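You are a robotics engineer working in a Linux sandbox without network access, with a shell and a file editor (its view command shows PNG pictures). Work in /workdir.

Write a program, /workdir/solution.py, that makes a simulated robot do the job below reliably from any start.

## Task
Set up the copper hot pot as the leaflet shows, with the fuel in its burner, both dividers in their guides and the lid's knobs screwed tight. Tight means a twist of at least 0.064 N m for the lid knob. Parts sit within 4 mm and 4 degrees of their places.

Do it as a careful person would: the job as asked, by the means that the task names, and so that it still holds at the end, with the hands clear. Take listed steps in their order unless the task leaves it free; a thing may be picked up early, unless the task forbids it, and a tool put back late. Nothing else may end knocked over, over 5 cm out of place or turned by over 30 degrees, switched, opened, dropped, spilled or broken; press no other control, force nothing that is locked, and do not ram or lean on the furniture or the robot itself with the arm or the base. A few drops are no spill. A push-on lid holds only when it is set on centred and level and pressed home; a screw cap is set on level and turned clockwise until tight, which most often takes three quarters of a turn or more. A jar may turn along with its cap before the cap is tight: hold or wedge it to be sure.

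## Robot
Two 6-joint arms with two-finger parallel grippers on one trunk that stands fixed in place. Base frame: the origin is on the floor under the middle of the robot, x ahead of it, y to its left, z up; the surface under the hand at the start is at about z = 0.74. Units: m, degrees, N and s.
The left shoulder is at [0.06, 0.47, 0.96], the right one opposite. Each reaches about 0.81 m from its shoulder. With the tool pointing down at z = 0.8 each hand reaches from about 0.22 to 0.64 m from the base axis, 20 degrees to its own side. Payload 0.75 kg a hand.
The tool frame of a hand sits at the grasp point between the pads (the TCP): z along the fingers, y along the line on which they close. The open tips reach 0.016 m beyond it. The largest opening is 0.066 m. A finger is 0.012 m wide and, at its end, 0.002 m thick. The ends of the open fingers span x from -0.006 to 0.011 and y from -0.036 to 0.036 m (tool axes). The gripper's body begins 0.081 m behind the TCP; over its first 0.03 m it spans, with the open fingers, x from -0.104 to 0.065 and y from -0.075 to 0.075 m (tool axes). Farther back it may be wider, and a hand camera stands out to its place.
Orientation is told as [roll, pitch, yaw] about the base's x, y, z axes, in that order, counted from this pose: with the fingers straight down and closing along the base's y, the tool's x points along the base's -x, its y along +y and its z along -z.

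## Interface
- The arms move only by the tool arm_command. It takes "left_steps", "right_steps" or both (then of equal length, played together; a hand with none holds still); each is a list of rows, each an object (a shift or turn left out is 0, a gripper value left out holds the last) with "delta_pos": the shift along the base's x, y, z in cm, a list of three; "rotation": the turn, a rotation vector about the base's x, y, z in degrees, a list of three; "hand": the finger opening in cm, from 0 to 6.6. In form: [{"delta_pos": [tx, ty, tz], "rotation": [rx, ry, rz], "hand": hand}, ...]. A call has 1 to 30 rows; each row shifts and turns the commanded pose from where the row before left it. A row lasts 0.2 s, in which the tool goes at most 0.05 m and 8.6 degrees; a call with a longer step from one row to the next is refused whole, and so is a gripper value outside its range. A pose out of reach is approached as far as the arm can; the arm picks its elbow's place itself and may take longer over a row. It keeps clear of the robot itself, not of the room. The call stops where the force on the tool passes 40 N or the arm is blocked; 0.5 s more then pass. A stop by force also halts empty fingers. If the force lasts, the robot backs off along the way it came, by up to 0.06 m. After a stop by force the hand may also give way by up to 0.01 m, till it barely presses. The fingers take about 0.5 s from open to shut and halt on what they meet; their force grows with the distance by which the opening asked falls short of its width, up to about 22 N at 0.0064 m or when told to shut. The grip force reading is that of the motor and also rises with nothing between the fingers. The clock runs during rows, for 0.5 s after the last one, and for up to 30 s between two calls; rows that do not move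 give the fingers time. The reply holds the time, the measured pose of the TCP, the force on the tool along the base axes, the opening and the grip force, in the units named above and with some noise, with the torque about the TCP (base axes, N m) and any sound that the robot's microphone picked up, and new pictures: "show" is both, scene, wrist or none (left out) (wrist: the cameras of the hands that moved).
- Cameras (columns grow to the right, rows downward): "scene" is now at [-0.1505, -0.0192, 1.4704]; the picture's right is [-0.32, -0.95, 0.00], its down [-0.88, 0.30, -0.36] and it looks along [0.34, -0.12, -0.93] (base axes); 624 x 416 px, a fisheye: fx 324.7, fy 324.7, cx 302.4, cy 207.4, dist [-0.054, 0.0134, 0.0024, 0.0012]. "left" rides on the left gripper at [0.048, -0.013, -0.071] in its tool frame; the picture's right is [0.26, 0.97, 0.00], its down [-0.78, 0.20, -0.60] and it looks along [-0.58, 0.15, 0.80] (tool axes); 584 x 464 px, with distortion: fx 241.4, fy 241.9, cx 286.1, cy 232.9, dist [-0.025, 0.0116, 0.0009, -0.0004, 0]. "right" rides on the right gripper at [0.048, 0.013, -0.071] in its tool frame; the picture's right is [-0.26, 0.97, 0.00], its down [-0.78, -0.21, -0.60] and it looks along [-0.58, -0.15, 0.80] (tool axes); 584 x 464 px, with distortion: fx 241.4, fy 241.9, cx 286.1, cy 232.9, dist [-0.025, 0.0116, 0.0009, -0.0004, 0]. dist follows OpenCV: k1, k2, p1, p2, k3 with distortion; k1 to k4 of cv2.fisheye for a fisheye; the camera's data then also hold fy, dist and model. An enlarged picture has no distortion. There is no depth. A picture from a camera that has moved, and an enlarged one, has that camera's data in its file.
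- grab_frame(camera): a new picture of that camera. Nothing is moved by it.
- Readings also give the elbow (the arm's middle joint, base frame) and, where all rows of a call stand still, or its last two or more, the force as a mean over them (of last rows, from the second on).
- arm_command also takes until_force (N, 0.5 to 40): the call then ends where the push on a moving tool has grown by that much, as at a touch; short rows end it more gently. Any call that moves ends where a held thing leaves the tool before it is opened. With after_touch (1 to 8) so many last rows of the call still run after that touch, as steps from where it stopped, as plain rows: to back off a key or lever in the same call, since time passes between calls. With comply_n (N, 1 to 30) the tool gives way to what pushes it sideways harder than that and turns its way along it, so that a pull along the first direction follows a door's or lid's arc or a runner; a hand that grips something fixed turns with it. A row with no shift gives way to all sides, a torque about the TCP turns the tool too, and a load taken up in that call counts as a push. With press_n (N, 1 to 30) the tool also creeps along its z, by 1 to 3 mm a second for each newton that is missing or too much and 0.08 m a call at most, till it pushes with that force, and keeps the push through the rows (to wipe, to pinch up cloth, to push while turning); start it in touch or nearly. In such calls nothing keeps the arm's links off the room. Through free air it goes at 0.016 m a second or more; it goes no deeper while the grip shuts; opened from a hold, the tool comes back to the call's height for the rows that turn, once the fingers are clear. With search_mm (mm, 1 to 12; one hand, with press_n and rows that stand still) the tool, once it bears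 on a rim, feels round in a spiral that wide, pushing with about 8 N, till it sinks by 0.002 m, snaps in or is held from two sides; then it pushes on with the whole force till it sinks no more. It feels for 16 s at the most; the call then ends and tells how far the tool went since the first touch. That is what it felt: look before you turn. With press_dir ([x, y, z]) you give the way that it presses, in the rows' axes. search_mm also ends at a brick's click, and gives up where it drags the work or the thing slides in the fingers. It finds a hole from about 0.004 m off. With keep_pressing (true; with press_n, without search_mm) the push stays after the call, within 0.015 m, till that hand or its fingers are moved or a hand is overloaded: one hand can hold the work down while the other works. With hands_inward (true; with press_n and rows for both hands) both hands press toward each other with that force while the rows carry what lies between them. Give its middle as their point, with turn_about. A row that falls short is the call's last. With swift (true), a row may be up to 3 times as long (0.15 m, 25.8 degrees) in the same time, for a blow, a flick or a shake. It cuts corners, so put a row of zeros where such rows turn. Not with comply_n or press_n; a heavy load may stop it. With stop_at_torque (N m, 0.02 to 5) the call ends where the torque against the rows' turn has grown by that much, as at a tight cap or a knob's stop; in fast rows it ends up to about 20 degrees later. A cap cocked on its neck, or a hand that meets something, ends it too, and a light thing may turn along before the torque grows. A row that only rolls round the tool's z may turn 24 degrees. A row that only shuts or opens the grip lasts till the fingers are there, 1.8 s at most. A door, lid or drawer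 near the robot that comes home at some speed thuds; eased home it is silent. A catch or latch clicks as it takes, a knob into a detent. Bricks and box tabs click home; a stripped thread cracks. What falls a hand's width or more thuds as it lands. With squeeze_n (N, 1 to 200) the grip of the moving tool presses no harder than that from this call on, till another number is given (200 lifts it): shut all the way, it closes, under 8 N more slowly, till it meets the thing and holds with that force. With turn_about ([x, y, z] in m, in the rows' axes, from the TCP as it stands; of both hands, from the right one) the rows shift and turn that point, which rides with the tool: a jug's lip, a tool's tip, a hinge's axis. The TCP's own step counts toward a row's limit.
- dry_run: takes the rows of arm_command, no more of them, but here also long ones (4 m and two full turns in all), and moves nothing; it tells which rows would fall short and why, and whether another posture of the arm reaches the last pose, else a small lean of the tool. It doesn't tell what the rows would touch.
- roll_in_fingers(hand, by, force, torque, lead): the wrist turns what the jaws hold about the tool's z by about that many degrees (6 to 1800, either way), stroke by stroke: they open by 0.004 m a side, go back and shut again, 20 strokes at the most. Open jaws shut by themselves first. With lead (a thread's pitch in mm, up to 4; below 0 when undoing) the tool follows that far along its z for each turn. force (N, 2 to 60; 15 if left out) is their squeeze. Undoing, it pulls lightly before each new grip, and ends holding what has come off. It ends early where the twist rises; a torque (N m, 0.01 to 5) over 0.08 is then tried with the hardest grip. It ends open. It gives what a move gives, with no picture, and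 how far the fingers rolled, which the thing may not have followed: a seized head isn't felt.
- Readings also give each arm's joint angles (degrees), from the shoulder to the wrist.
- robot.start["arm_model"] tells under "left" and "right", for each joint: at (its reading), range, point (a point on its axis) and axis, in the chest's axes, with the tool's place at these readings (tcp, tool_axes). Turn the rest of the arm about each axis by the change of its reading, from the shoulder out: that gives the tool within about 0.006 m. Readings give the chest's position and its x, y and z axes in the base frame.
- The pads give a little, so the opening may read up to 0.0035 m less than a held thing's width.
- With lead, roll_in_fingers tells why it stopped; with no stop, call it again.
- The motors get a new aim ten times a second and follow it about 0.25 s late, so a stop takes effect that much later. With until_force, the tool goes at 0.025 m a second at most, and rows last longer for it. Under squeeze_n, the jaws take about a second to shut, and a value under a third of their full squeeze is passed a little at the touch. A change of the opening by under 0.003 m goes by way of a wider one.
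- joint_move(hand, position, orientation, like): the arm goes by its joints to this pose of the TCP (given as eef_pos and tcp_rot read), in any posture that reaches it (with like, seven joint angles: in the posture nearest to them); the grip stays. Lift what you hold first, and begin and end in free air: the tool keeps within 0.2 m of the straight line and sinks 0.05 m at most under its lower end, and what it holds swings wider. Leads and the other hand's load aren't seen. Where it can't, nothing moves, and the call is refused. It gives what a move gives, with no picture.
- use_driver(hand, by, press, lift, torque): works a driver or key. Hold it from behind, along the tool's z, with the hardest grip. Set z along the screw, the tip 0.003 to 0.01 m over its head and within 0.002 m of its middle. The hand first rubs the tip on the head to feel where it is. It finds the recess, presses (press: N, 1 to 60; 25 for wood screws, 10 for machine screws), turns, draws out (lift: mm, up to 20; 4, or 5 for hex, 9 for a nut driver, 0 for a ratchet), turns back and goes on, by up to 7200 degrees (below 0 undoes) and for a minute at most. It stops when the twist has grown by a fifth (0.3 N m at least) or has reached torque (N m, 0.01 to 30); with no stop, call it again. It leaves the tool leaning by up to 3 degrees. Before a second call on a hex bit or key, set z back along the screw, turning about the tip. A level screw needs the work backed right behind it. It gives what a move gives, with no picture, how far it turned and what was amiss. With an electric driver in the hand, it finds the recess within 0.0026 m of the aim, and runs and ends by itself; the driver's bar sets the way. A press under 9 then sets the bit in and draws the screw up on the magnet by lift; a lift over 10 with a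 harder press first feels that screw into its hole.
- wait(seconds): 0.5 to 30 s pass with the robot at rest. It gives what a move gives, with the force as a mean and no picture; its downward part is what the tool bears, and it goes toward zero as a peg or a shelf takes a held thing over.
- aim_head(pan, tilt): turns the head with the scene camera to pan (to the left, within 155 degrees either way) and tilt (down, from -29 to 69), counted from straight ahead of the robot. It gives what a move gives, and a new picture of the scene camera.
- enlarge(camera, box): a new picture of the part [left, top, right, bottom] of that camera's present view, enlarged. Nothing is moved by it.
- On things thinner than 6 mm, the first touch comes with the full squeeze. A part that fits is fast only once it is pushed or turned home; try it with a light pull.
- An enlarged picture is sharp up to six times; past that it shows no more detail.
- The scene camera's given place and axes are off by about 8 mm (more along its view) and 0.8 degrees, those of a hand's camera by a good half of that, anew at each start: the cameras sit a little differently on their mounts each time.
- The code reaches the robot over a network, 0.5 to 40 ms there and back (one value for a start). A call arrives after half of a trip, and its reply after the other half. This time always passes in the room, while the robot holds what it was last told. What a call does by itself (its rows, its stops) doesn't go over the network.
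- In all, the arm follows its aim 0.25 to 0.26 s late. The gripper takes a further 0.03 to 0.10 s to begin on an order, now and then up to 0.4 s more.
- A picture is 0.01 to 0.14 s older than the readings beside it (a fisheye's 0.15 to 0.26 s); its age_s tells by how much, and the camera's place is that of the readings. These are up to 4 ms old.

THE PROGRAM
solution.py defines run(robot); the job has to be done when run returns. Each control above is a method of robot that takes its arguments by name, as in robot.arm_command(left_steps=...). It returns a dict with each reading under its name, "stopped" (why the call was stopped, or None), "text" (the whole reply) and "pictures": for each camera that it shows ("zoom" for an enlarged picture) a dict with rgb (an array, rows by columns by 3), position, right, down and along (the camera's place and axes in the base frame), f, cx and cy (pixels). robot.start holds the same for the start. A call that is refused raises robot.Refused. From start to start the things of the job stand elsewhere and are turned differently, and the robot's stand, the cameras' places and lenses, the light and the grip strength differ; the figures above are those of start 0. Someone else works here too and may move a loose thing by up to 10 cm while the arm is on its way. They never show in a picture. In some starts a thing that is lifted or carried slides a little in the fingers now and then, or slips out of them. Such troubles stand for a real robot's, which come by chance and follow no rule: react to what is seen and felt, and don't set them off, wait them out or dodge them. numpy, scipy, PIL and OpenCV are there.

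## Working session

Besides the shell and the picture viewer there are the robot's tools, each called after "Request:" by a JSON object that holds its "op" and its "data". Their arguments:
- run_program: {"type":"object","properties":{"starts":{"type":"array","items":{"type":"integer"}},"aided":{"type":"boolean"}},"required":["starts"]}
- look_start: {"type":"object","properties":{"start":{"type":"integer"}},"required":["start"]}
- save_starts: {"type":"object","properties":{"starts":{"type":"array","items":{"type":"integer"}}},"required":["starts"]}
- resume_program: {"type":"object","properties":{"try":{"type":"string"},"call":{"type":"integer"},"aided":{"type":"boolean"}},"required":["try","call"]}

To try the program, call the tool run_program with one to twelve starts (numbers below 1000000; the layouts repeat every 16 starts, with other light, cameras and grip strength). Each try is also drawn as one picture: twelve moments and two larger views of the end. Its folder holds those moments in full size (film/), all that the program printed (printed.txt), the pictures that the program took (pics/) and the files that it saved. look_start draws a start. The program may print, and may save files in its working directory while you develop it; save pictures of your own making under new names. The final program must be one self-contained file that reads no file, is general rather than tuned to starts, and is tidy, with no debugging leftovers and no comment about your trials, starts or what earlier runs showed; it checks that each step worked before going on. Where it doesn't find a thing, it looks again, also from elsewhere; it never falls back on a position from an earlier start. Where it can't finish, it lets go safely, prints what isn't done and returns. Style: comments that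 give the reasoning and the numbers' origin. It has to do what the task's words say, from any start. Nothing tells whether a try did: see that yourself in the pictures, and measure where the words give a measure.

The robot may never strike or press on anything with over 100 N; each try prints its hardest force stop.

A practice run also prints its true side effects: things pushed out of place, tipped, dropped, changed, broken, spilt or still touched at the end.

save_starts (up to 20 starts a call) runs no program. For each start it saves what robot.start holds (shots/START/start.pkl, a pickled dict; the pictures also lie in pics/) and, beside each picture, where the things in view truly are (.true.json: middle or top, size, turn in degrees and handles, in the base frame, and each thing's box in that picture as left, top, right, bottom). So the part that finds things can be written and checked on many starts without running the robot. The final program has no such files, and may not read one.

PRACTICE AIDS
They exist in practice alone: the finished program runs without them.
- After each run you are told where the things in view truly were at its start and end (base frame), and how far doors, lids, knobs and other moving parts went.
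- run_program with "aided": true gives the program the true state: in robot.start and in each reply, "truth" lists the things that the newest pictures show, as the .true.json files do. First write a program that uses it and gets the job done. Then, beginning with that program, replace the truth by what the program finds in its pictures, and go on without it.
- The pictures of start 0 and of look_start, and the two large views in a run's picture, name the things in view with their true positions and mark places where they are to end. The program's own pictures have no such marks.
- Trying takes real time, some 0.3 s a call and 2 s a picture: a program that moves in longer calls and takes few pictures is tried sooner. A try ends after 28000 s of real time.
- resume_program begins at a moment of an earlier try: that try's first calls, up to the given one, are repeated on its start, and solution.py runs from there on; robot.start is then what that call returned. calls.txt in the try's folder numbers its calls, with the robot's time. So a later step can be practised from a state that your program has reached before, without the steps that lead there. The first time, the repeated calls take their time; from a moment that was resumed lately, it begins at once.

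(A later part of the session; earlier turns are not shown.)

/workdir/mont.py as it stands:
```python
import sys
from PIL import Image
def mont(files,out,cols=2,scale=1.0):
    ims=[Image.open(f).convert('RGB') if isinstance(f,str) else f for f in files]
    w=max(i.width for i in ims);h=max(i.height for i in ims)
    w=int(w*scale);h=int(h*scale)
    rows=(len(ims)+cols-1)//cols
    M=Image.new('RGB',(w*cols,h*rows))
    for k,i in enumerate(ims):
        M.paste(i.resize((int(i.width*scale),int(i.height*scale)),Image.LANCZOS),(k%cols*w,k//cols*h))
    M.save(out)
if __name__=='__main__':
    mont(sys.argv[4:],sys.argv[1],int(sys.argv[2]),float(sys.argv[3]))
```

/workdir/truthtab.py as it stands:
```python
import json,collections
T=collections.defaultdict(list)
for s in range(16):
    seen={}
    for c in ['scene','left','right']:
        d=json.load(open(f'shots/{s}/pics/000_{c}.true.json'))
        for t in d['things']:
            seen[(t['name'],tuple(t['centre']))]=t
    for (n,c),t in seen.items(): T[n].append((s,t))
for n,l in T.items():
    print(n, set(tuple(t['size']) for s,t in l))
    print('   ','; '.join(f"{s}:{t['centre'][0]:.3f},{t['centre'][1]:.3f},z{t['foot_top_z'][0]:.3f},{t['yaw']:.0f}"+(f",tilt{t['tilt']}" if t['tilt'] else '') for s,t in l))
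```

View /workdir/pics/m.png

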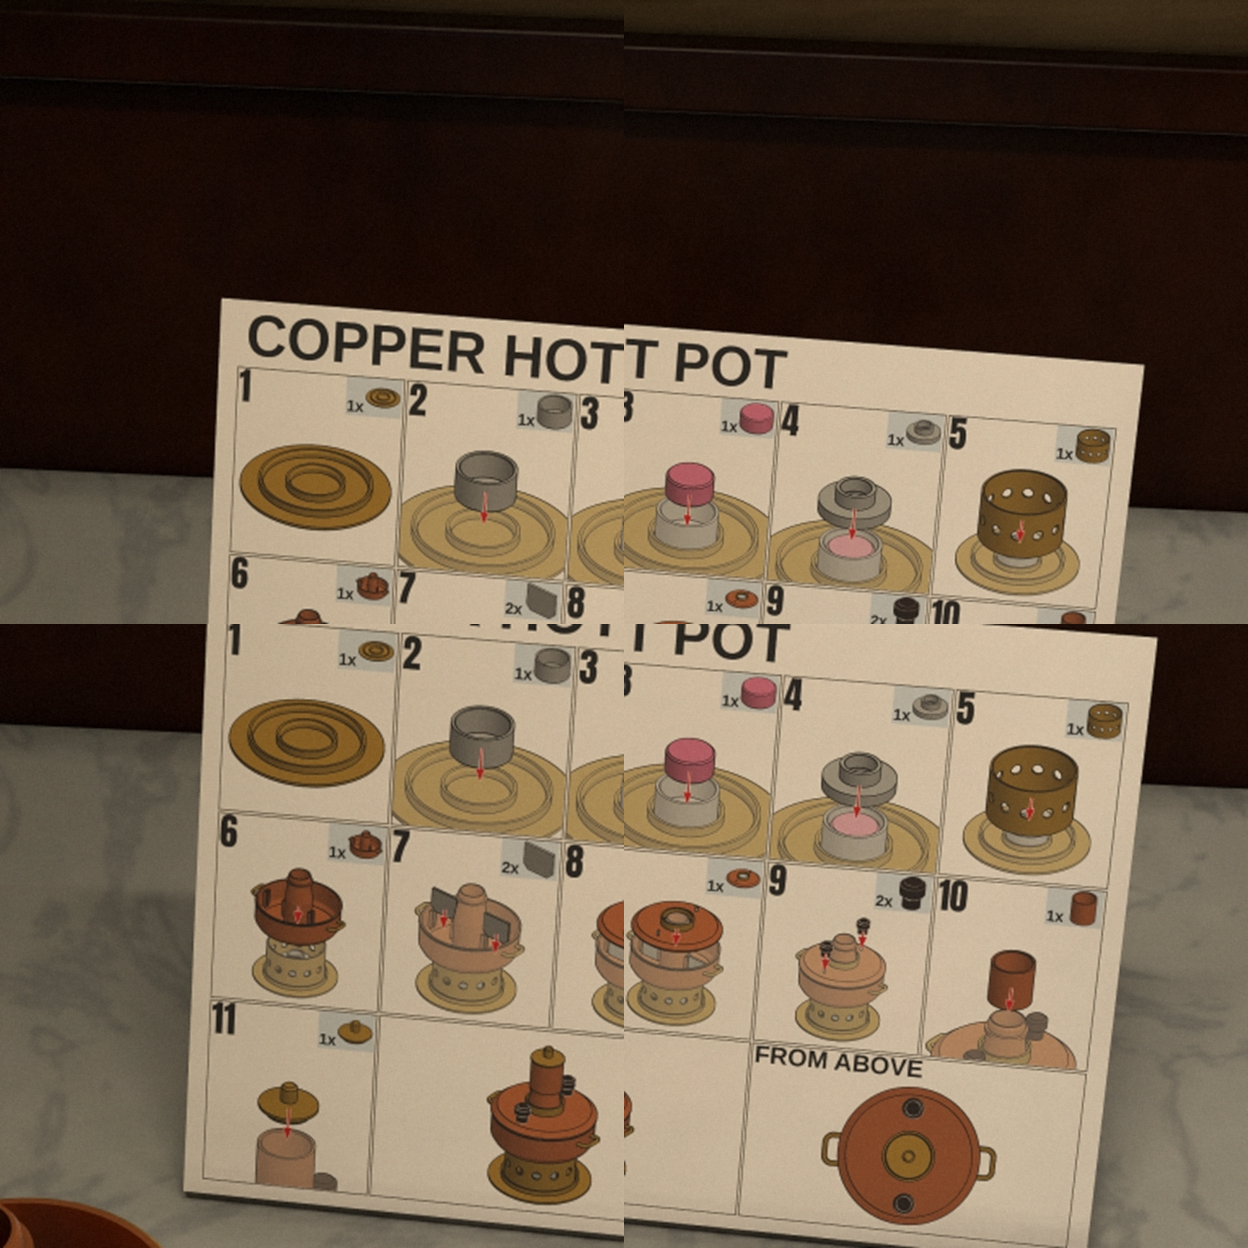

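View /workdir/pics/m2.png

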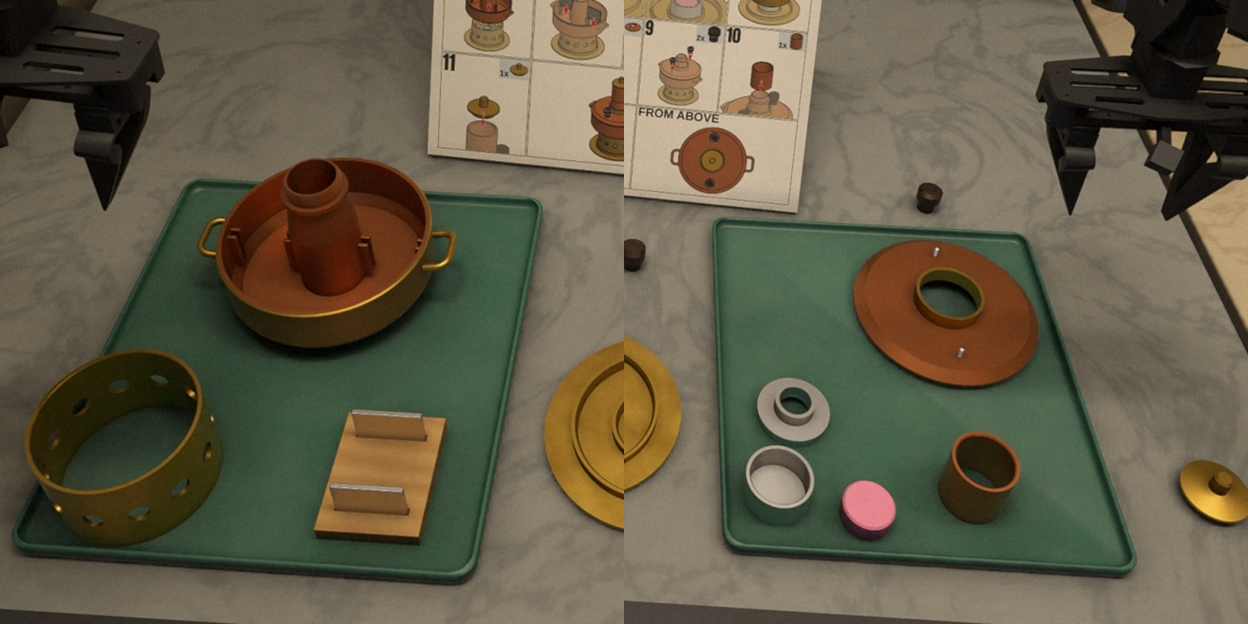

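```bash
cd /workdir
cat > solution.py <<'E'
import numpy as np, time, os
from PIL import Image
import cv2
def fish(p,X):
    d=np.asarray(X)-p['position']; c=np.array([d@p['right'],d@p['down'],d@p['along']])
    r=np.hypot(c[0],c[1]); th=np.arctan2(r,c[2]); k=p['dist']
    td=th*(1+k[0]*th**2+k[1]*th**4+k[2]*th**6+k[3]*th**8)
    return np.array([p['cx']+p['f']*td*c[0]/r,p['cy']+p['fy']*td*c[1]/r])
def show(tag,r,h='right'):
    print(tag,r['t'],np.round(np.array(r[h+'_eef_pos'])*1000,1),r[h+'_tcp_rot'],r[h+'_contact_force'],r[h+'_joint angles'],r['stopped'])
def run(robot):
    print(os.getcwd(), time.time())
    t0=time.time()
    r=robot.aim_head(pan=0,tilt=52)
    p=r['pictures']['scene']
    r=robot.arm_command(left_steps=[{"delta_pos":[0,4,1]}]*9,right_steps=[{"delta_pos":[0,-1,1]}]*9)
    print(r.keys())
    print('t',time.time()-t0)
    r=robot.grab_frame(camera='scene')
    print(r.keys())
    for t in r['truth'] if isinstance(r['truth'],list) else r['truth']['things']:
        if 'tray' in t['name'] or 'leaflet' in t['name']: continue
        u=fish(p,t['centre']); s=max(t['size'])*324/0.9*0.62+4
        z=robot.enlarge(camera='scene',box=[int(u[0]-s),int(u[1]-s),int(u[0]+s),int(u[1]+s)])
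        print(t['name'],z['text'],z['pictures']['zoom']['rgb'].shape)
    print('t',time.time()-t0)
    r=robot.arm_command(right_steps=[{"delta_pos":[0,3,-1.5]}]*10); show('go',r)
    for i in range(3):
        r=robot.arm_command(right_steps=[{"delta_pos":[0,0,0]}]); show('zero',r)
    r=robot.wait(seconds=3); show('wait',r)
    for ax in range(3):
        for sg in (1,-1):
            for i in range(10):
                d=[0,0,0]; d[ax]=0.1*sg
                r=robot.arm_command(right_steps=[{"delta_pos":d}]); show(f'{ax} {sg}',r)
    print(r['text'])
    print('t',time.time()-t0)
E
```

```text
(no output)
```

Request:
{"op": "run_program", "data": {"starts": [0], "aided": true}}

```text
start 0: the program ran to its end; ended at 56 s after 81 calls; force stops 0; side effects: none; picture: runs/004_start0/film.png
truly, at the start (base frame, m): hot pot base middle [0.374, 0.026, 0.747], turned -11.0 degrees; burner cup middle [0.306, -0.128, 0.759], turned -90.0 degrees; fuel tablet middle [0.292, -0.196, 0.755], turned -70.0 degrees; flame ring middle [0.378, -0.147, 0.756], turned -2.0 degrees; pot stand middle [0.316, 0.381, 0.778], turned -1.0 degrees; copper pot middle [0.493, 0.29, 0.804], turned -90.0 degrees; broth divider middle [0.292, 0.211, 0.765], turned -90.0 degrees; broth divider middle [0.348, 0.211, 0.765], turned -90.0 degrees; copper lid middle [0.494, -0.295, 0.76], turned -90.0 degrees; chimney pipe middle [0.316, -0.282, 0.77], turned -90.0 degrees; chimney cap middle [0.33, -0.477, 0.754], turned 174.0 degrees; lid knob middle [0.536, -0.008, 0.753], turned -102.0 degrees; lid knob middle [0.633, -0.305, 0.753], turned 144.0 degrees; burner tray middle [0.426, -0.24, 0.746], turned -90.0 degrees; pot tray middle [0.421, 0.291, 0.748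], turned -90.0 degrees; hot pot leaflet middle [0.721, 0.031, 0.873], turned -94.0 degrees
truly, at the end (base frame, m): hot pot base middle [0.374, 0.026, 0.747], turned -11.0 degrees; burner cup middle [0.306, -0.128, 0.759], turned -90.0 degrees; fuel tablet middle [0.292, -0.196, 0.755], turned -70.0 degrees; flame ring middle [0.378, -0.147, 0.756], turned -2.0 degrees; pot stand middle [0.316, 0.381, 0.778], turned -1.0 degrees; copper pot middle [0.493, 0.29, 0.804], turned -90.0 degrees; broth divider middle [0.292, 0.211, 0.765], turned -90.0 degrees; broth divider middle [0.348, 0.211, 0.765], turned -90.0 degrees; copper lid middle [0.494, -0.295, 0.76], turned -90.0 degrees; chimney pipe middle [0.316, -0.282, 0.77], turned -90.0 degrees; chimney cap middle [0.33, -0.477, 0.754], turned 174.0 degrees; lid knob middle [0.536, -0.008, 0.753], turned -102.0 degrees; lid knob middle [0.633, -0.305, 0.753], turned 144.0 degrees; burner tray middle [0.426, -0.24, 0.746], turned -90.0 degrees; hot pot leaflet middle [0.721, 0.031, 0.873], turned -94.0 degrees; pot tray middle [0.421, 0.291, 0.748], turned -90.0 degrees
[ 418.8 -144.8  914.3] [-1.6, 1.3, 0.0] [-1.5, -0.8, -4.6] [42.3, 29.9, 0.0, 74.8, -0.3, 77.4, 42.3] None
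2 1 46.8 [ 418.6 -145.2  915. ] [-1.7, 1.4, 0.0] [-4.0, -4.0, -5.5] [42.3, 29.9, 0.0, 74.7, -0.3, 77.6, 42.3] None
2 1 47.5 [ 418.6 -144.9  916.3] [-1.7, 1.5, 0.0] [-4.5, -3.0, -6.0] [42.3, 29.9, 0.0, 74.4, -0.3, 77.9, 42.3] None
2 1 48.3 [ 418.7 -144.9  916.6] [-1.7, 1.4, 0.0] [-2.5, -2.8, -5.1] [42.3, 29.9, 0.0, 74.4, -0.3, 77.9, 42.3] None
2 1 49.0 [ 418.3 -145.5  917. ] [-1.8, 1.6, 0.0] [-3.4, -2.3, -6.0] [42.3, 29.9, 0.0, 74.4, -0.3, 78.2, 42.3] None
2 -1 49.7 [ 418.5 -145.4  917.3] [-1.8, 1.5, 0.0] [-3.3, -2.6, -5.4] [42.3, 29.9, 0.0, 74.3, -0.3, 78.2, 42.3] None
2 -1 50.5 [ 418.6 -145.3  917.8] [-1.8, 1.5, 0.0] [1.1, 1.4, -2.3] [42.3, 29.9, 0.0, 74.3, -0.3, 78.2, 42.3] None
2 -1 51.2 [ 418.7 -145.2  918. ] [-1.7, 1.5, 0.0] [1.8, 1.6, -2.5] [42.3, 29.8, 0.0, 74.3, -0.3, 78.2, 42.3] None
2 -1 51.9 [ 419.4 -144.8  918. ] [-1.6, 1.3, 0.0] [1.1, 2.7, -0.8] [42.3, 29.8, 0.0, 74.3, -0.3, 77.9, 42.3] None
2 -1 52.6 [ 419.9 -144.4  918. ] [-1.4, 1.1, 0.0] [5.3, 5.8, -0.5] [42.3, 29.8, 0.0, 74.3, -0.3, 77.7, 42.2] None
2 -1 53.4 [ 420.5 -143.7  918.2] [-1.3, 1.0, 0.0] [8.2, 7.8, 1.2] [42.3, 29.8, 0.0, 74.3, -0.3, 77.5, 42.2] None
2 -1 54.1 [ 420.8 -143.5  918. ] [-1.2, 0.9, 0.0] [9.2, 9.4, 2.1] [42.3, 29.8, 0.0, 74.3, -0.3, 77.4, 42.2] None
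2 -1 54.8 [ 420.9 -143.3  917.6] [-1.1, 0.8, 0.0] [10.1, 8.1, 2.0] [42.3, 29.8, 0.0, 74.4, -0.3, 77.2, 42.2] None
2 -1 55.6 [ 421.1 -143.1  917.5] [-1.1, 0.7, 0.0] [8.3, 7.3, 2.8] [42.3, 29.8, 0.0, 74.4, -0.3, 77.1, 42.2] None
2 -1 56.3 [ 421.  -143.5  916.7] [-1.1, 0.7, 0.0] [9.5, 7.9, 2.1] [42.3, 29.8, 0.0, 74.6, -0.3, 76.9, 42.2] None
t: 56.3
left_eef_pos: [0.3423, 0.4564, 1.1044]
left_tcp_rot: [-0.4, 0.8, 0.0]
left_contact_force: [1.8, -0.5, -0.1]
left_torque: [-0.01, -0.01, 0.04]
left_opening: 0.0659
left_gripper_force: 0.0
left_joint angles: [2.5, -13.5, 0.0, 96.2, 0.4, 98.1, 2.5]
left_elbow: [0.0481, 0.4711, 1.2659]
right_eef_pos: [0.421, -0.1435, 0.9167]
right_tcp_rot: [-1.1, 0.7, 0.0]
right_contact_force: [9.5, 7.9, 2.1]
right_torque: [-0.18, 0.23, -0.02]
right_opening: 0.0659
right_gripper_force: 0.0
right_joint angles: [42.3, 29.8, 0.0, 74.6, -0.3, 76.9, 42.2]
right_elbow: [0.2089, -0.3351, 1.1909]
right joints allow a turn about the tool's z of: [130.0, -210.0]
chest position: [0.0, 0.0, 0.9601]
chest axes: [[1.0, 0.0, 0.0], [0.0, 1.0, 0.0], [0.0, 0.0, 1.0]]
head pan, tilt: [-0.1, 52.0]
t 48.17574977874756
```

```bash
cd /workdir; cat runs/004_start0/printed.txt
```

```text
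/workdir/runs/004_start0 1797990386.883379
dict_keys(['stopped', 'text', 't', 'left_eef_pos', 'left_tcp_rot', 'left_contact_force', 'left_torque', 'left_opening', 'left_gripper_force', 'left_joint angles', 'left_elbow', 'right_eef_pos', 'right_tcp_rot', 'right_contact_force', 'right_torque', 'right_opening', 'right_gripper_force', 'right_joint angles', 'right_elbow', "left joints allow a turn about the tool's z of", "right joints allow a turn about the tool's z of", 'chest position', 'chest axes', 'head pan, tilt', 'truth', 'pictures'])
t 3.2137248516082764
dict_keys(['stopped', 'text', 'taken', 'truth', 'pictures'])
hot pot base 7.17 times; it has an f, cx and cy of its own (624, 624, 3)
burner cup 7.17 times; it has an f, cx and cy of its own (624, 624, 3)
fuel tablet 7.17 times; it has an f, cx and cy of its own (624, 624, 3)
flame ring 7.17 times; it has an f, cx and cy of its own (624, 624, 3)
pot stand 7.17 times; it has an f, cx and cy of its own (624, 624, 3)
copper pot 5.41 times; it has an f, cx and cy of its own (624, 624, 3)
broth divider 7.17 times; it has an f, cx and cy of its own (624, 624, 3)
broth divider 7.17 times; it has an f, cx and cy of its own (624, 624, 3)
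copper lid 6.69 times; it has an f, cx and cy of its own (624, 624, 3)
chimney pipe 7.17 times; it has an f, cx and cy of its own (624, 624, 3)
chimney cap 7.17 times; it has an f, cx and cy of its own (624, 624, 3)
lid knob 7.17 times; it has an f, cx and cy of its own (624, 624, 3)
lid knob 7.17 times; it has an f, cx and cy of its own (624, 624, 3)
t 14.373595476150513
go 6.7 [ 417.3 -147.8  923.2] [-0.8, 0.6, 0.1] [-11.2, -10.5, -1.1] [42.1, 28.1, 0.0, 76.1, -0.2, 76.8, 42.0] None
zero 7.4 [ 418.  -147.1  922.7] [-0.8, 0.6, 0.1] [-11.2, -11.1, 0.0] [42.1, 28.3, 0.0, 75.9, -0.2, 76.8, 42.0] None
zero 8.2 [ 418.3 -146.8  922.7] [-0.7, 0.5, 0.1] [-9.1, -8.7, -0.4] [42.2, 28.3, 0.0, 75.9, -0.2, 76.7, 42.1] None
zero 8.9 [ 418.4 -146.6  922.8] [-0.7, 0.5, 0.1] [-9.2, -8.8, -0.2] [42.2, 28.3, 0.0, 75.9, -0.2, 76.7, 42.1] None
wait 12.4 [ 418.8 -145.8  922.8] [-0.7, 0.4, 0.1] [-6.8, -6.6, 0.0] [42.2, 28.4, 0.0, 75.7, -0.2, 76.7, 42.1] None
0 1 13.2 [ 419.1 -145.5  922.3] [-0.6, 0.4, 0.1] [-12.9, -10.9, -1.4] [42.2, 28.6, 0.0, 75.5, -0.2, 76.6, 42.1] None
0 1 13.9 [ 419.4 -145.4  921.9] [-0.7, 0.4, 0.1] [-12.0, -10.7, -1.7] [42.2, 28.6, 0.0, 75.5, -0.2, 76.6, 42.1] None
0 1 14.6 [ 421.1 -144.1  922.3] [-0.6, 0.3, 0.1] [-12.8, -11.1, -3.0] [42.1, 28.9, 0.0, 75.0, -0.2, 76.7, 42.1] None
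0 1 15.3 [ 422.4 -144.4  923. ] [-0.6, 0.3, 0.0] [-13.1, -11.0, -1.8] [42.0, 29.0, 0.0, 74.6, -0.2, 77.0, 42.0] None
0 1 16.1 [ 423.5 -144.5  922.7] [-0.6, 0.3, 0.0] [-13.6, -11.1, -2.5] [41.9, 29.2, 0.0, 74.4, -0.2, 77.0, 41.9] None
0 1 16.8 [ 423.8 -144.6  922.6] [-0.6, 0.3, 0.0] [-12.3, -9.5, -2.0] [41.9, 29.3, 0.0, 74.3, -0.2, 77.0, 41.9] None
0 1 17.5 [ 425.2 -143.9  921.8] [-0.6, 0.3, 0.0] [-13.5, -11.7, -2.5] [41.9, 29.6, 0.0, 73.9, -0.2, 77.2, 41.8] None
0 1 18.3 [ 425.5 -144.1  922.1] [-0.6, 0.3, 0.0] [-13.4, -10.7, -2.5] [41.8, 29.6, 0.0, 73.8, -0.2, 77.2, 41.8] None
0 1 19.0 [ 426.9 -144.3  922.4] [-0.6, 0.3, 0.0] [-12.6, -10.2, -2.2] [41.7, 29.8, 0.0, 73.5, -0.2, 77.4, 41.7] None
0 1 19.7 [ 428.2 -144.2  921.8] [-0.6, 0.3, 0.0] [-13.8, -10.9, -2.6] [41.6, 30.0, 0.0, 73.2, -0.2, 77.4, 41.6] None
0 -1 20.4 [ 428.3 -144.2  922.1] [-0.6, 0.3, 0.0] [-9.9, -8.6, -1.0] [41.6, 30.0, 0.0, 73.1, -0.2, 77.5, 41.6] None
0 -1 21.2 [ 428.3 -144.2  922.1] [-0.6, 0.3, 0.0] [1.4, 0.5, 2.2] [41.6, 30.0, 0.0, 73.1, -0.2, 77.5, 41.6] None
0 -1 21.9 [ 428.1 -144.3  921.7] [-0.6, 0.3, 0.0] [6.4, 5.0, 4.4] [41.6, 30.0, 0.0, 73.1, -0.2, 77.5, 41.6] None
0 -1 22.6 [ 426.9 -144.6  919.7] [-0.8, 0.5, 0.1] [7.4, 5.6, 2.9] [41.7, 30.1, 0.0, 73.5, -0.2, 77.3, 41.6] None
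0 -1 23.4 [ 426.8 -144.6  919.5] [-0.8, 0.5, 0.1] [6.1, 5.1, 3.1] [41.7, 30.1, 0.0, 73.6, -0.2, 77.3, 41.6] None
0 -1 24.1 [ 425.2 -144.3  918.1] [-0.9, 0.6, 0.1] [7.7, 7.2, 2.1] [41.8, 30.1, 0.0, 73.9, -0.2, 77.2, 41.7] None
0 -1 24.8 [ 424.8 -144.6  917.3] [-1.0, 0.7, 0.1] [8.4, 7.2, 3.5] [41.8, 30.0, 0.0, 74.0, -0.2, 77.1, 41.7] None
0 -1 25.7 [ 424.3 -144.3  917.1] [-1.0, 0.7, 0.1] [8.9, 6.9, 1.6] [41.9, 30.0, 0.0, 74.1, -0.2, 77.1, 41.8] None
0 -1 26.4 [ 422.4 -145.1  914.9] [-1.2, 0.9, 0.1] [10.4, 8.1, 2.2] [42.0, 30.0, 0.0, 74.5, -0.2, 76.9, 41.9] None
0 -1 27.1 [ 421.1 -145.4  913.4] [-1.3, 1.1, 0.1] [11.6, 9.5, 1.1] [42.1, 30.0, 0.0, 74.8, -0.2, 76.9, 42.0] None
1 1 27.8 [ 420.6 -145.1  913.3] [-1.3, 1.1, 0.1] [5.0, 4.9, -0.4] [42.1, 30.0, 0.0, 74.8, -0.2, 76.9, 42.0] None
1 1 28.6 [ 420.1 -143.9  913.5] [-1.3, 1.1, 0.1] [3.5, 1.0, -0.3] [42.3, 30.0, 0.0, 74.8, -0.2, 76.9, 42.2] None
1 1 29.3 [ 419.8 -143.5  913.6] [-1.3, 1.0, 0.1] [-1.7, -2.8, -3.0] [42.3, 30.0, 0.0, 74.8, -0.2, 76.9, 42.2] None
1 1 30.0 [ 419.8 -143.4  913.9] [-1.3, 1.0, 0.1] [-7.2, -7.3, -4.9] [42.3, 30.0, 0.0, 74.8, -0.2, 76.9, 42.2] None
1 1 30.8 [ 420.1 -141.9  915.8] [-1.1, 0.8, 0.1] [-8.3, -9.0, -3.9] [42.5, 30.0, 0.0, 74.4, -0.2, 77.0, 42.4] None
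1 1 31.5 [ 419.5 -140.4  916.1] [-1.1, 0.8, 0.1] [-8.5, -9.9, -2.8] [42.6, 30.0, 0.0, 74.3, -0.3, 77.0, 42.5] None
1 1 32.2 [ 419.2 -140.1  916.4] [-1.1, 0.8, 0.1] [-8.7, -8.4, -3.8] [42.7, 30.0, 0.0, 74.2, -0.3, 77.1, 42.6] None
1 1 33.0 [ 420.3 -138.5  919.1] [-0.9, 0.5, 0.1] [-11.2, -10.4, -2.4] [42.7, 30.0, 0.0, 73.8, -0.3, 77.3, 42.7] None
1 1 33.7 [ 420.4 -138.3  919.4] [-0.8, 0.5, 0.1] [-9.6, -9.4, -3.5] [42.7, 30.0, 0.0, 73.7, -0.3, 77.3, 42.7] None
1 1 34.4 [ 420.2 -136.4  921.5] [-0.7, 0.3, 0.1] [-10.3, -11.5, -2.3] [42.9, 30.0, 0.0, 73.3, -0.3, 77.5, 42.8] None
1 -1 35.1 [ 420.3 -136.2  921.6] [-0.7, 0.3, 0.1] [-7.5, -6.8, -1.5] [42.9, 30.0, 0.0, 73.2, -0.3, 77.5, 42.8] None
1 -1 35.9 [ 420.3 -136.2  921.5] [-0.7, 0.3, 0.1] [2.7, 1.3, 2.8] [42.9, 30.0, 0.0, 73.2, -0.3, 77.5, 42.8] None
1 -1 36.6 [ 420.3 -136.2  921.4] [-0.7, 0.3, 0.1] [2.3, 1.6, 2.4] [42.9, 30.0, 0.0, 73.2, -0.3, 77.5, 42.8] None
1 -1 37.3 [ 420.4 -136.8  921. ] [-0.7, 0.4, 0.0] [6.3, 6.7, 3.8] [42.8, 30.0, 0.0, 73.3, -0.3, 77.5, 42.8] None
1 -1 38.1 [ 420.5 -137.2  920.8] [-0.8, 0.4, 0.0] [5.4, 5.2, 2.7] [42.8, 30.0, 0.0, 73.4, -0.3, 77.4, 42.8] None
1 -1 38.8 [ 420.5 -139.   918.4] [-0.9, 0.6, 0.0] [7.1, 7.9, 2.6] [42.7, 30.0, 0.0, 73.8, -0.3, 77.2, 42.7] None
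1 -1 39.5 [ 420.4 -140.2  917.2] [-1.0, 0.7, 0.0] [6.9, 8.0, 2.3] [42.6, 30.0, 0.0, 74.1, -0.3, 77.1, 42.6] None
1 -1 40.3 [ 420.2 -141.4  915.5] [-1.1, 0.8, 0.0] [9.1, 8.2, 1.8] [42.5, 30.0, 0.0, 74.4, -0.3, 76.9, 42.5] None
1 -1 41.0 [ 420.  -141.7  915.2] [-1.1, 0.8, 0.0] [8.6, 9.2, 1.6] [42.5, 30.0, 0.0, 74.4, -0.3, 76.9, 42.5] None
1 -1 41.7 [ 419.8 -142.9  913.5] [-1.3, 1.0, 0.0] [9.4, 7.9, 0.6] [42.4, 30.0, 0.0, 74.8, -0.3, 76.8, 42.4] None
2 1 42.4 [ 420.2 -143.4  913.5] [-1.3, 1.0, 0.0] [6.5, 7.2, 1.3] [42.3, 30.0, 0.0, 74.8, -0.3, 76.8, 42.3] None
2 1 43.2 [ 419.7 -143.7  913.7] [-1.4, 1.1, 0.0] [-0.9, -0.3, -3.0] [42.3, 30.0, 0.0, 74.8, -0.3, 76.9, 42.3] None
2 1 43.9 [ 419.5 -144.   913.9] [-1.4, 1.1, 0.0] [0.0, 1.6, -3.2] [42.3, 30.0, 0.0, 74.8, -0.3, 77.0, 42.3] None
2 1 44.6 [ 419.2 -144.4  913.8] [-1.5, 1.2, 0.0] [1.4, 2.4, -3.4] [42.3, 30.0, 0.0, 74.8, -0.3, 77.2, 42.3] None
2 1 45.4 [ 419.1 -144.5  914.1] [-1.5, 1.2, 0.0] [0.1, -0.4, -3.8] [42.3, 30.0, 0.0, 74.8, -0.3, 77.2, 42.3] None
2 1 46.1 [ 418.8 -144.8  914.3] [-1.6, 1.3, 0.0] [-1.5, -0.8, -4.6] [42.3, 29.9, 0.0, 74.8, -0.3, 77.4, 42.3] None
2 1 46.8 [ 418.6 -145.2  915. ] [-1.7, 1.4, 0.0] [-4.0, -4.0, -5.5] [42.3, 29.9, 0.0, 74.7, -0.3, 77.6, 42.3] None
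2 1 47.5 [ 418.6 -144.9  916.3] [-1.7, 1.5, 0.0] [-4.5, -3.0, -6.0] [42.3, 29.9, 0.0, 74.4, -0.3, 77.9, 42.3] None
2 1 48.3 [ 418.7 -144.9  916.6] [-1.7, 1.4, 0.0] [-2.5, -2.8, -5.1] [42.3, 29.9, 0.0, 74.4, -0.3, 77.9, 42.3] None
2 1 49.0 [ 418.3 -145.5  917. ] [-1.8, 1.6, 0.0] [-3.4, -2.3, -6.0] [42.3, 29.9, 0.0, 74.4, -0.3, 78.2, 42.3] None
2 -1 49.7 [ 418.5 -145.4  917.3] [-1.8, 1.5, 0.0] [-3.3, -2.6, -5.4] [42.3, 29.9, 0.0, 74.3, -0.3, 78.2, 42.3] None
2 -1 50.5 [ 418.6 -145.3  917.8] [-1.8, 1.5, 0.0] [1.1, 1.4, -2.3] [42.3, 29.9, 0.0, 74.3, -0.3, 78.2, 42.3] None
2 -1 51.2 [ 418.7 -145.2  918. ] [-1.7, 1.5, 0.0] [1.8, 1.6, -2.5] [42.3, 29.8, 0.0, 74.3, -0.3, 78.2, 42.3] None
2 -1 51.9 [ 419.4 -144.8  918. ] [-1.6, 1.3, 0.0] [1.1, 2.7, -0.8] [42.3, 29.8, 0.0, 74.3, -0.3, 77.9, 42.3] None
2 -1 52.6 [ 419.9 -144.4  918. ] [-1.4, 1.1, 0.0] [5.3, 5.8, -0.5] [42.3, 29.8, 0.0, 74.3, -0.3, 77.7, 42.2] None
2 -1 53.4 [ 420.5 -143.7  918.2] [-1.3, 1.0, 0.0] [8.2, 7.8, 1.2] [42.3, 29.8, 0.0, 74.3, -0.3, 77.5, 42.2] None
2 -1 54.1 [ 420.8 -143.5  918. ] [-1.2, 0.9, 0.0] [9.2, 9.4, 2.1] [42.3, 29.8, 0.0, 74.3, -0.3, 77.4, 42.2] None
2 -1 54.8 [ 420.9 -143.3  917.6] [-1.1, 0.8, 0.0] [10.1, 8.1, 2.0] [42.3, 29.8, 0.0, 74.4, -0.3, 77.2, 42.2] None
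2 -1 55.6 [ 421.1 -143.1  917.5] [-1.1, 0.7, 0.0] [8.3, 7.3, 2.8] [42.3, 29.8, 0.0, 74.4, -0.3, 77.1, 42.2] None
2 -1 56.3 [ 421.  -143.5  916.7] [-1.1, 0.7, 0.0] [9.5, 7.9, 2.1] [42.3, 29.8, 0.0, 74.6, -0.3, 76.9, 42.2] None
t: 56.3
left_eef_pos: [0.3423, 0.4564, 1.1044]
left_tcp_rot: [-0.4, 0.8, 0.0]
left_contact_force: [1.8, -0.5, -0.1]
left_torque: [-0.01, -0.01, 0.04]
left_opening: 0.0659
left_gripper_force: 0.0
left_joint angles: [2.5, -13.5, 0.0, 96.2, 0.4, 98.1, 2.5]
left_elbow: [0.0481, 0.4711, 1.2659]
right_eef_pos: [0.421, -0.1435, 0.9167]
right_tcp_rot: [-1.1, 0.7, 0.0]
right_contact_force: [9.5, 7.9, 2.1]
right_torque: [-0.18, 0.23, -0.02]
right_opening: 0.0659
right_gripper_force: 0.0
right_joint angles: [42.3, 29.8, 0.0, 74.6, -0.3, 76.9, 42.2]
right_elbow: [0.2089, -0.3351, 1.1909]
right joints allow a turn about the tool's z of: [130.0, -210.0]
chest position: [0.0, 0.0, 0.9601]
chest axes: [[1.0, 0.0, 0.0], [0.0, 1.0, 0.0], [0.0, 0.0, 1.0]]
head pan, tilt: [-0.1, 52.0]
t 48.17574977874756
```

```bash
cd /workdir; ls runs/004_start0/pics | head -50 | tr '\n' ' '; P=runs/004_start0/pics; python3 mont.py pics/m.png 2 1 $P/004_zoom.png $P/009_zoom.png $P/012_zoom.png $P/010_zoom.png; cat $P/004_zoom.json $P/009_zoom.json $P/003_scene.json
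```

```text
000_left.json 000_left.png 000_right.json 000_right.png 000_scene.json 000_scene.png 001_scene.json 001_scene.png 003_scene.json 003_scene.png 004_zoom.json 004_zoom.png 005_zoom.json 005_zoom.png 006_zoom.json 006_zoom.png 007_zoom.json 007_zoom.png 008_zoom.json 008_zoom.png 009_zoom.json 009_zoom.png 010_zoom.json 010_zoom.png 011_zoom.json 011_zoom.png 012_zoom.json 012_zoom.png 013_zoom.json 013_zoom.png 014_zoom.json 014_zoom.png 015_zoom.json 015_zoom.png 016_zoom.json 016_zoom.png {"position": [-0.1254, -0.0001, 1.4913], "right": [-0.0015, -1.0, 0.0], "down": [-0.7877, 0.0012, -0.6161], "along": [0.6161, -0.001, -0.7877], "f": 2327.8, "cx": 388.8, "cy": 141.3, "age_s": 0.239}{"position": [-0.1254, -0.0001, 1.4913], "right": [-0.0016, -1.0, 0.0], "down": [-0.7877, 0.0012, -0.6161], "along": [0.6161, -0.001, -0.7877], "f": 1756.8, "cx": 893.8, "cy": 445.3, "age_s": 0.229}{"position": [-0.1255, -0.0001, 1.4913], "right": [-0.0016, -1.0, 0.0], "down": [-0.7877, 0.0012, -0.6161], "along": [0.6161, -0.001, -0.7877], "f": 324.7, "cx": 302.4, "cy": 207.4, "fy": 324.7, "dist": [-0.054, 0.0134, 0.0024, 0.0012], "model": "fisheye", "age_s": 0.232}
```

View /workdir/pics/m.png

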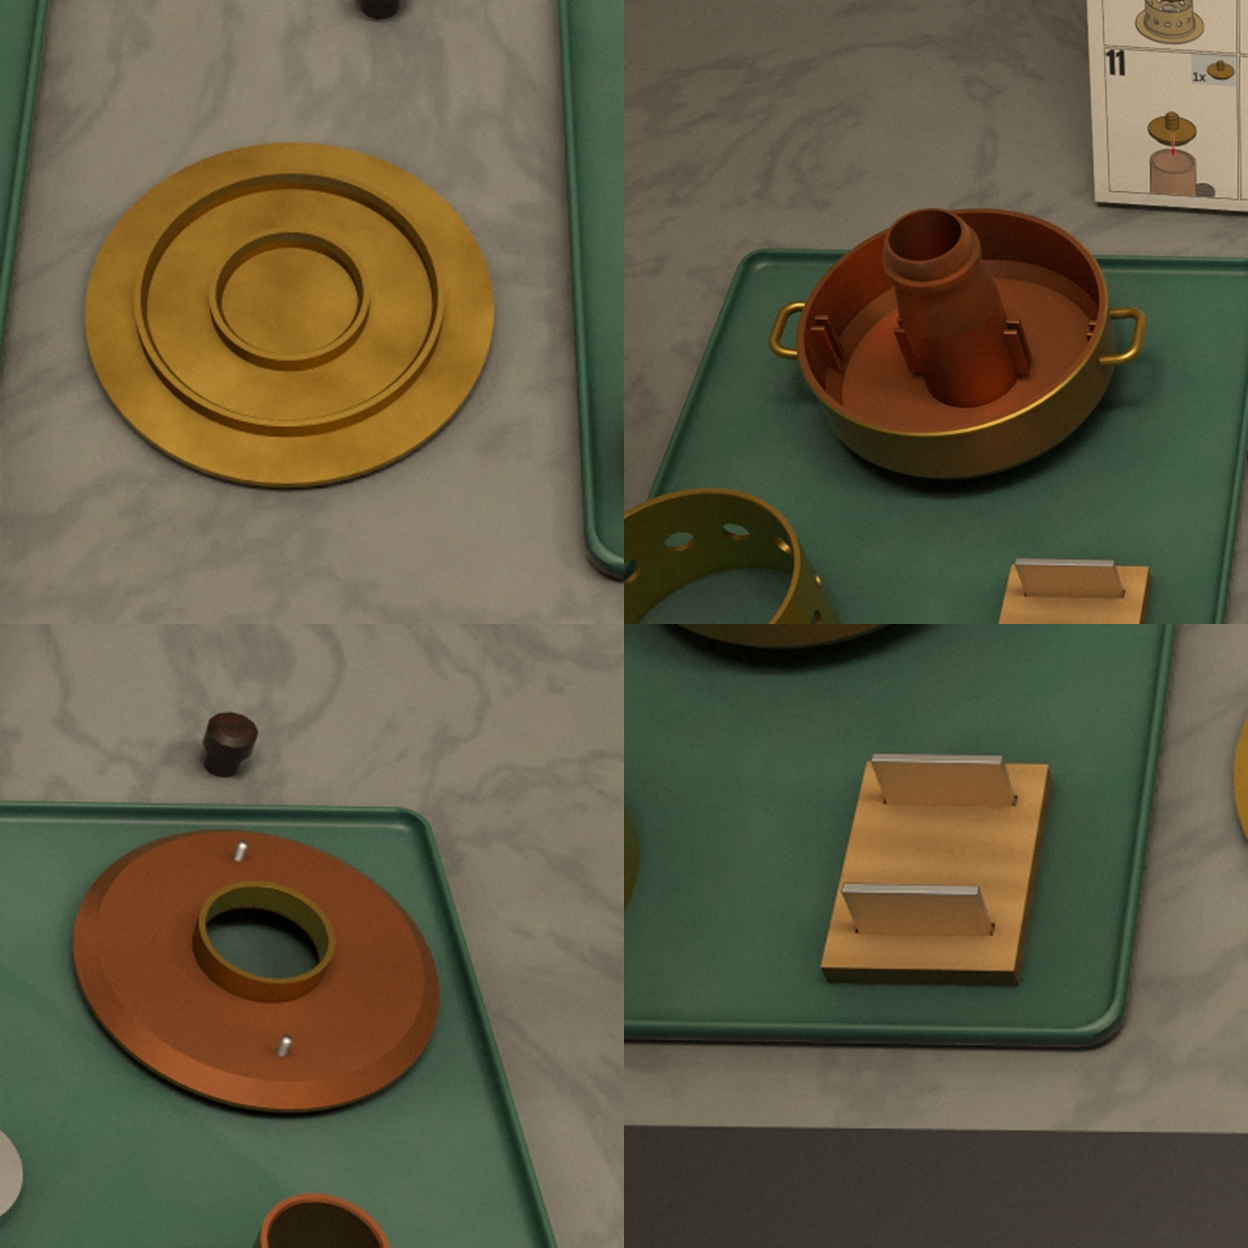

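```bash
cd /workdir; cat > top.py <<'E'
import pickle,numpy as np,cv2,sys
from PIL import Image
from mont import mont
def fish(p,X):
    d=np.asarray(X)-p['position']; c=np.stack([d@p['right'],d@p['down'],d@p['along']],-1)
    r=np.hypot(c[...,0],c[...,1])+1e-9; th=np.arctan2(r,c[...,2]); k=p['dist']
    td=th*(1+k[0]*th**2+k[1]*th**4+k[2]*th**6+k[3]*th**8)
    return np.stack([p['cx']+p['f']*td*c[...,0]/r,p['cy']+p['fy']*td*c[...,1]/r],-1)
ims=[]
S=0.003
for s in range(16):
    p=pickle.load(open(f'shots/{s}/start.pkl','rb'))['pictures']['scene']
    X,Y=np.meshgrid(np.arange(0.8,0.1,-S),np.arange(0.68,-0.62,-S),indexing='ij')
    uv=fish(p,np.stack([X,Y,0*X+0.745],-1)).astype('f4')
    im=cv2.remap(p['rgb'],uv[...,0],uv[...,1],cv2.INTER_CUBIC)
    for y in (0.47,-0.47): cv2.circle(im,(int((0.68-y)/S),int((0.8-0.06)/S)),int(0.59/S),(0,255,255),1)
    cv2.putText(im,str(s),(5,20),0,0.7,(255,255,0),2)
    ims.append(Image.fromarray(im)); print(s,p['position'],p['f'],p['rgb'].shape,p['model'])
mont(ims,'pics/m.png',3)
E
python3 top.py; python3 - <<'E'
import pickle,numpy as np
from scipy.spatial.transform import Rotation as R
for s in range(0,16,2):
    d=pickle.load(open(f'/workdir/shots/{s}/start.pkl','rb'))
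    for h in ('left','right'):
        p=d['pictures'][h]; Rt=R.from_euler('xyz',d[h+'_tcp_rot'],degrees=True).as_matrix()@np.diag([-1,1,-1])
        print(s,h,np.round(Rt.T@(p['position']-d[h+'_eef_pos']),4),np.round(Rt.T@p['along'],3),np.round(Rt.T@p['right'],3),p['f'],p['cx'],p['cy'],p['rgb'].shape,d['arm_model'][h]['point'][1],d['chest position'])
E
```

```text
0 [-0.1505 -0.0192  1.4704] 324.7 (416, 624, 3) fisheye
1 [-0.1521  0.0235  1.4704] 324.7 (416, 624, 3) fisheye
2 [-0.1376  0.0157  1.4798] 324.7 (416, 624, 3) fisheye
3 [-0.1492 -0.0152  1.4704] 324.7 (416, 624, 3) fisheye
4 [-0.1182 -0.0147  1.5038] 324.7 (416, 624, 3) fisheye
5 [-0.1439  0.0203  1.4754] 324.7 (416, 624, 3) fisheye
6 [-0.148  -0.0089  1.4704] 324.7 (416, 624, 3) fisheye
7 [-0.1156 -0.0041  1.5064] 324.7 (416, 624, 3) fisheye
8 [-0.1483 -0.0107  1.4704] 324.7 (416, 624, 3) fisheye
9 [-0.1368  0.0209  1.4819] 324.7 (416, 624, 3) fisheye
10 [-0.145  -0.006   1.4723] 324.7 (416, 624, 3) fisheye
11 [-0.1506  0.0194  1.4704] 324.7 (416, 624, 3) fisheye
12 [-0.1313  0.0268  1.4897] 324.7 (416, 624, 3) fisheye
13 [-0.1087  0.0214  1.5303] 324.7 (416, 624, 3) fisheye
14 [-0.1428  0.0033  1.4738] 324.7 (416, 624, 3) fisheye
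15 [-0.124   0.003   1.4819] 324.7 (416, 624, 3) fisheye
0 left [ 0.0474 -0.0123 -0.0714] [-0.577  0.153  0.802] [ 0.253  0.967 -0.002] 241.4 286.1 232.9 (464, 584, 3) [0.06, 0.47, 0.0] [0.0, 0.0, 0.9601]
0 right [ 0.047   0.0128 -0.0707] [-0.576 -0.153  0.803] [-0.258  0.966 -0.001] 241.4 286.1 232.9 (464, 584, 3) [0.06, -0.47, 0.0] [0.0, 0.0, 0.9601]
2 left [ 0.0471 -0.0126 -0.0712] [-0.577  0.151  0.803] [0.257 0.966 0.002] 241.4 286.1 232.9 (464, 584, 3) [0.06, 0.47, 0.0] [-0.0003, -0.0, 0.96]
2 right [ 0.047   0.0124 -0.0706] [-0.576 -0.154  0.802] [-0.256  0.967  0.002] 241.4 286.1 232.9 (464, 584, 3) [0.06, -0.47, 0.0] [-0.0003, -0.0, 0.96]
4 left [ 0.0488 -0.0121 -0.0713] [-0.576  0.151  0.803] [0.255 0.967 0.001] 241.4 286.1 232.9 (464, 584, 3) [0.06, 0.47, 0.0] [0.0001, 0.0001, 0.9603]
4 right [ 0.0485  0.0139 -0.0708] [-0.577 -0.154  0.802] [-0.257  0.966  0.   ] 241.4 286.1 232.9 (464, 584, 3) [0.06, -0.47, 0.0] [0.0001, 0.0001, 0.9603]
6 left [ 0.0486 -0.012  -0.0712] [-0.577  0.152  0.802] [0.256 0.967 0.001] 241.4 286.1 232.9 (464, 584, 3) [0.06, 0.47, 0.0] [0.0002, 0.0, 0.9601]
6 right [ 0.0481  0.014  -0.0708] [-0.578 -0.153  0.801] [-0.256  0.967 -0.   ] 241.4 286.1 232.9 (464, 584, 3) [0.06, -0.47, 0.0] [0.0002, 0.0, 0.9601]
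8 left [ 0.0481 -0.0123 -0.0715] [-0.578  0.153  0.802] [ 0.255  0.967 -0.   ] 241.4 286.1 232.9 (464, 584, 3) [0.06, 0.47, 0.0] [0.0, -0.0, 0.96]
8 right [ 0.0475  0.0136 -0.0708] [-0.577 -0.152  0.803] [-0.256  0.967 -0.   ] 241.4 286.1 232.9 (464, 584, 3) [0.06, -0.47, 0.0] [0.0, -0.0, 0.96]
10 left [ 0.0483 -0.0128 -0.0712] [-0.576  0.152  0.803] [0.255 0.967 0.001] 241.4 286.1 232.9 (464, 584, 3) [0.06, 0.47, 0.0] [0.0002, -0.0001, 0.9601]
10 right [ 0.0485  0.0132 -0.0707] [-0.576 -0.154  0.803] [-0.257  0.966  0.001] 241.4 286.1 232.9 (464, 584, 3) [0.06, -0.47, 0.0] [0.0002, -0.0001, 0.9601]
12 left [ 0.048  -0.0135 -0.0713] [-0.577  0.154  0.802] [ 0.258  0.966 -0.   ] 241.4 286.1 232.9 (464, 584, 3) [0.06, 0.47, 0.0] [-0.0001, 0.0001, 0.9599]
12 right [ 0.0485  0.0116 -0.0708] [-0.577 -0.153  0.802] [-0.255  0.967  0.001] 241.4 286.1 232.9 (464, 584, 3) [0.06, -0.47, 0.0] [-0.0001, 0.0001, 0.9599]
14 left [ 0.0482 -0.0133 -0.0711] [-0.577  0.154  0.802] [ 0.256  0.967 -0.001] 241.4 286.1 232.9 (464, 584, 3) [0.06, 0.47, 0.0] [-0.0, -0.0001, 0.9599]
14 right [ 0.0484  0.0123 -0.0708] [-0.578 -0.151  0.802] [-0.256  0.967 -0.002] 241.4 286.1 232.9 (464, 584, 3) [0.06, -0.47, 0.0] [-0.0, -0.0001, 0.9599]
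```

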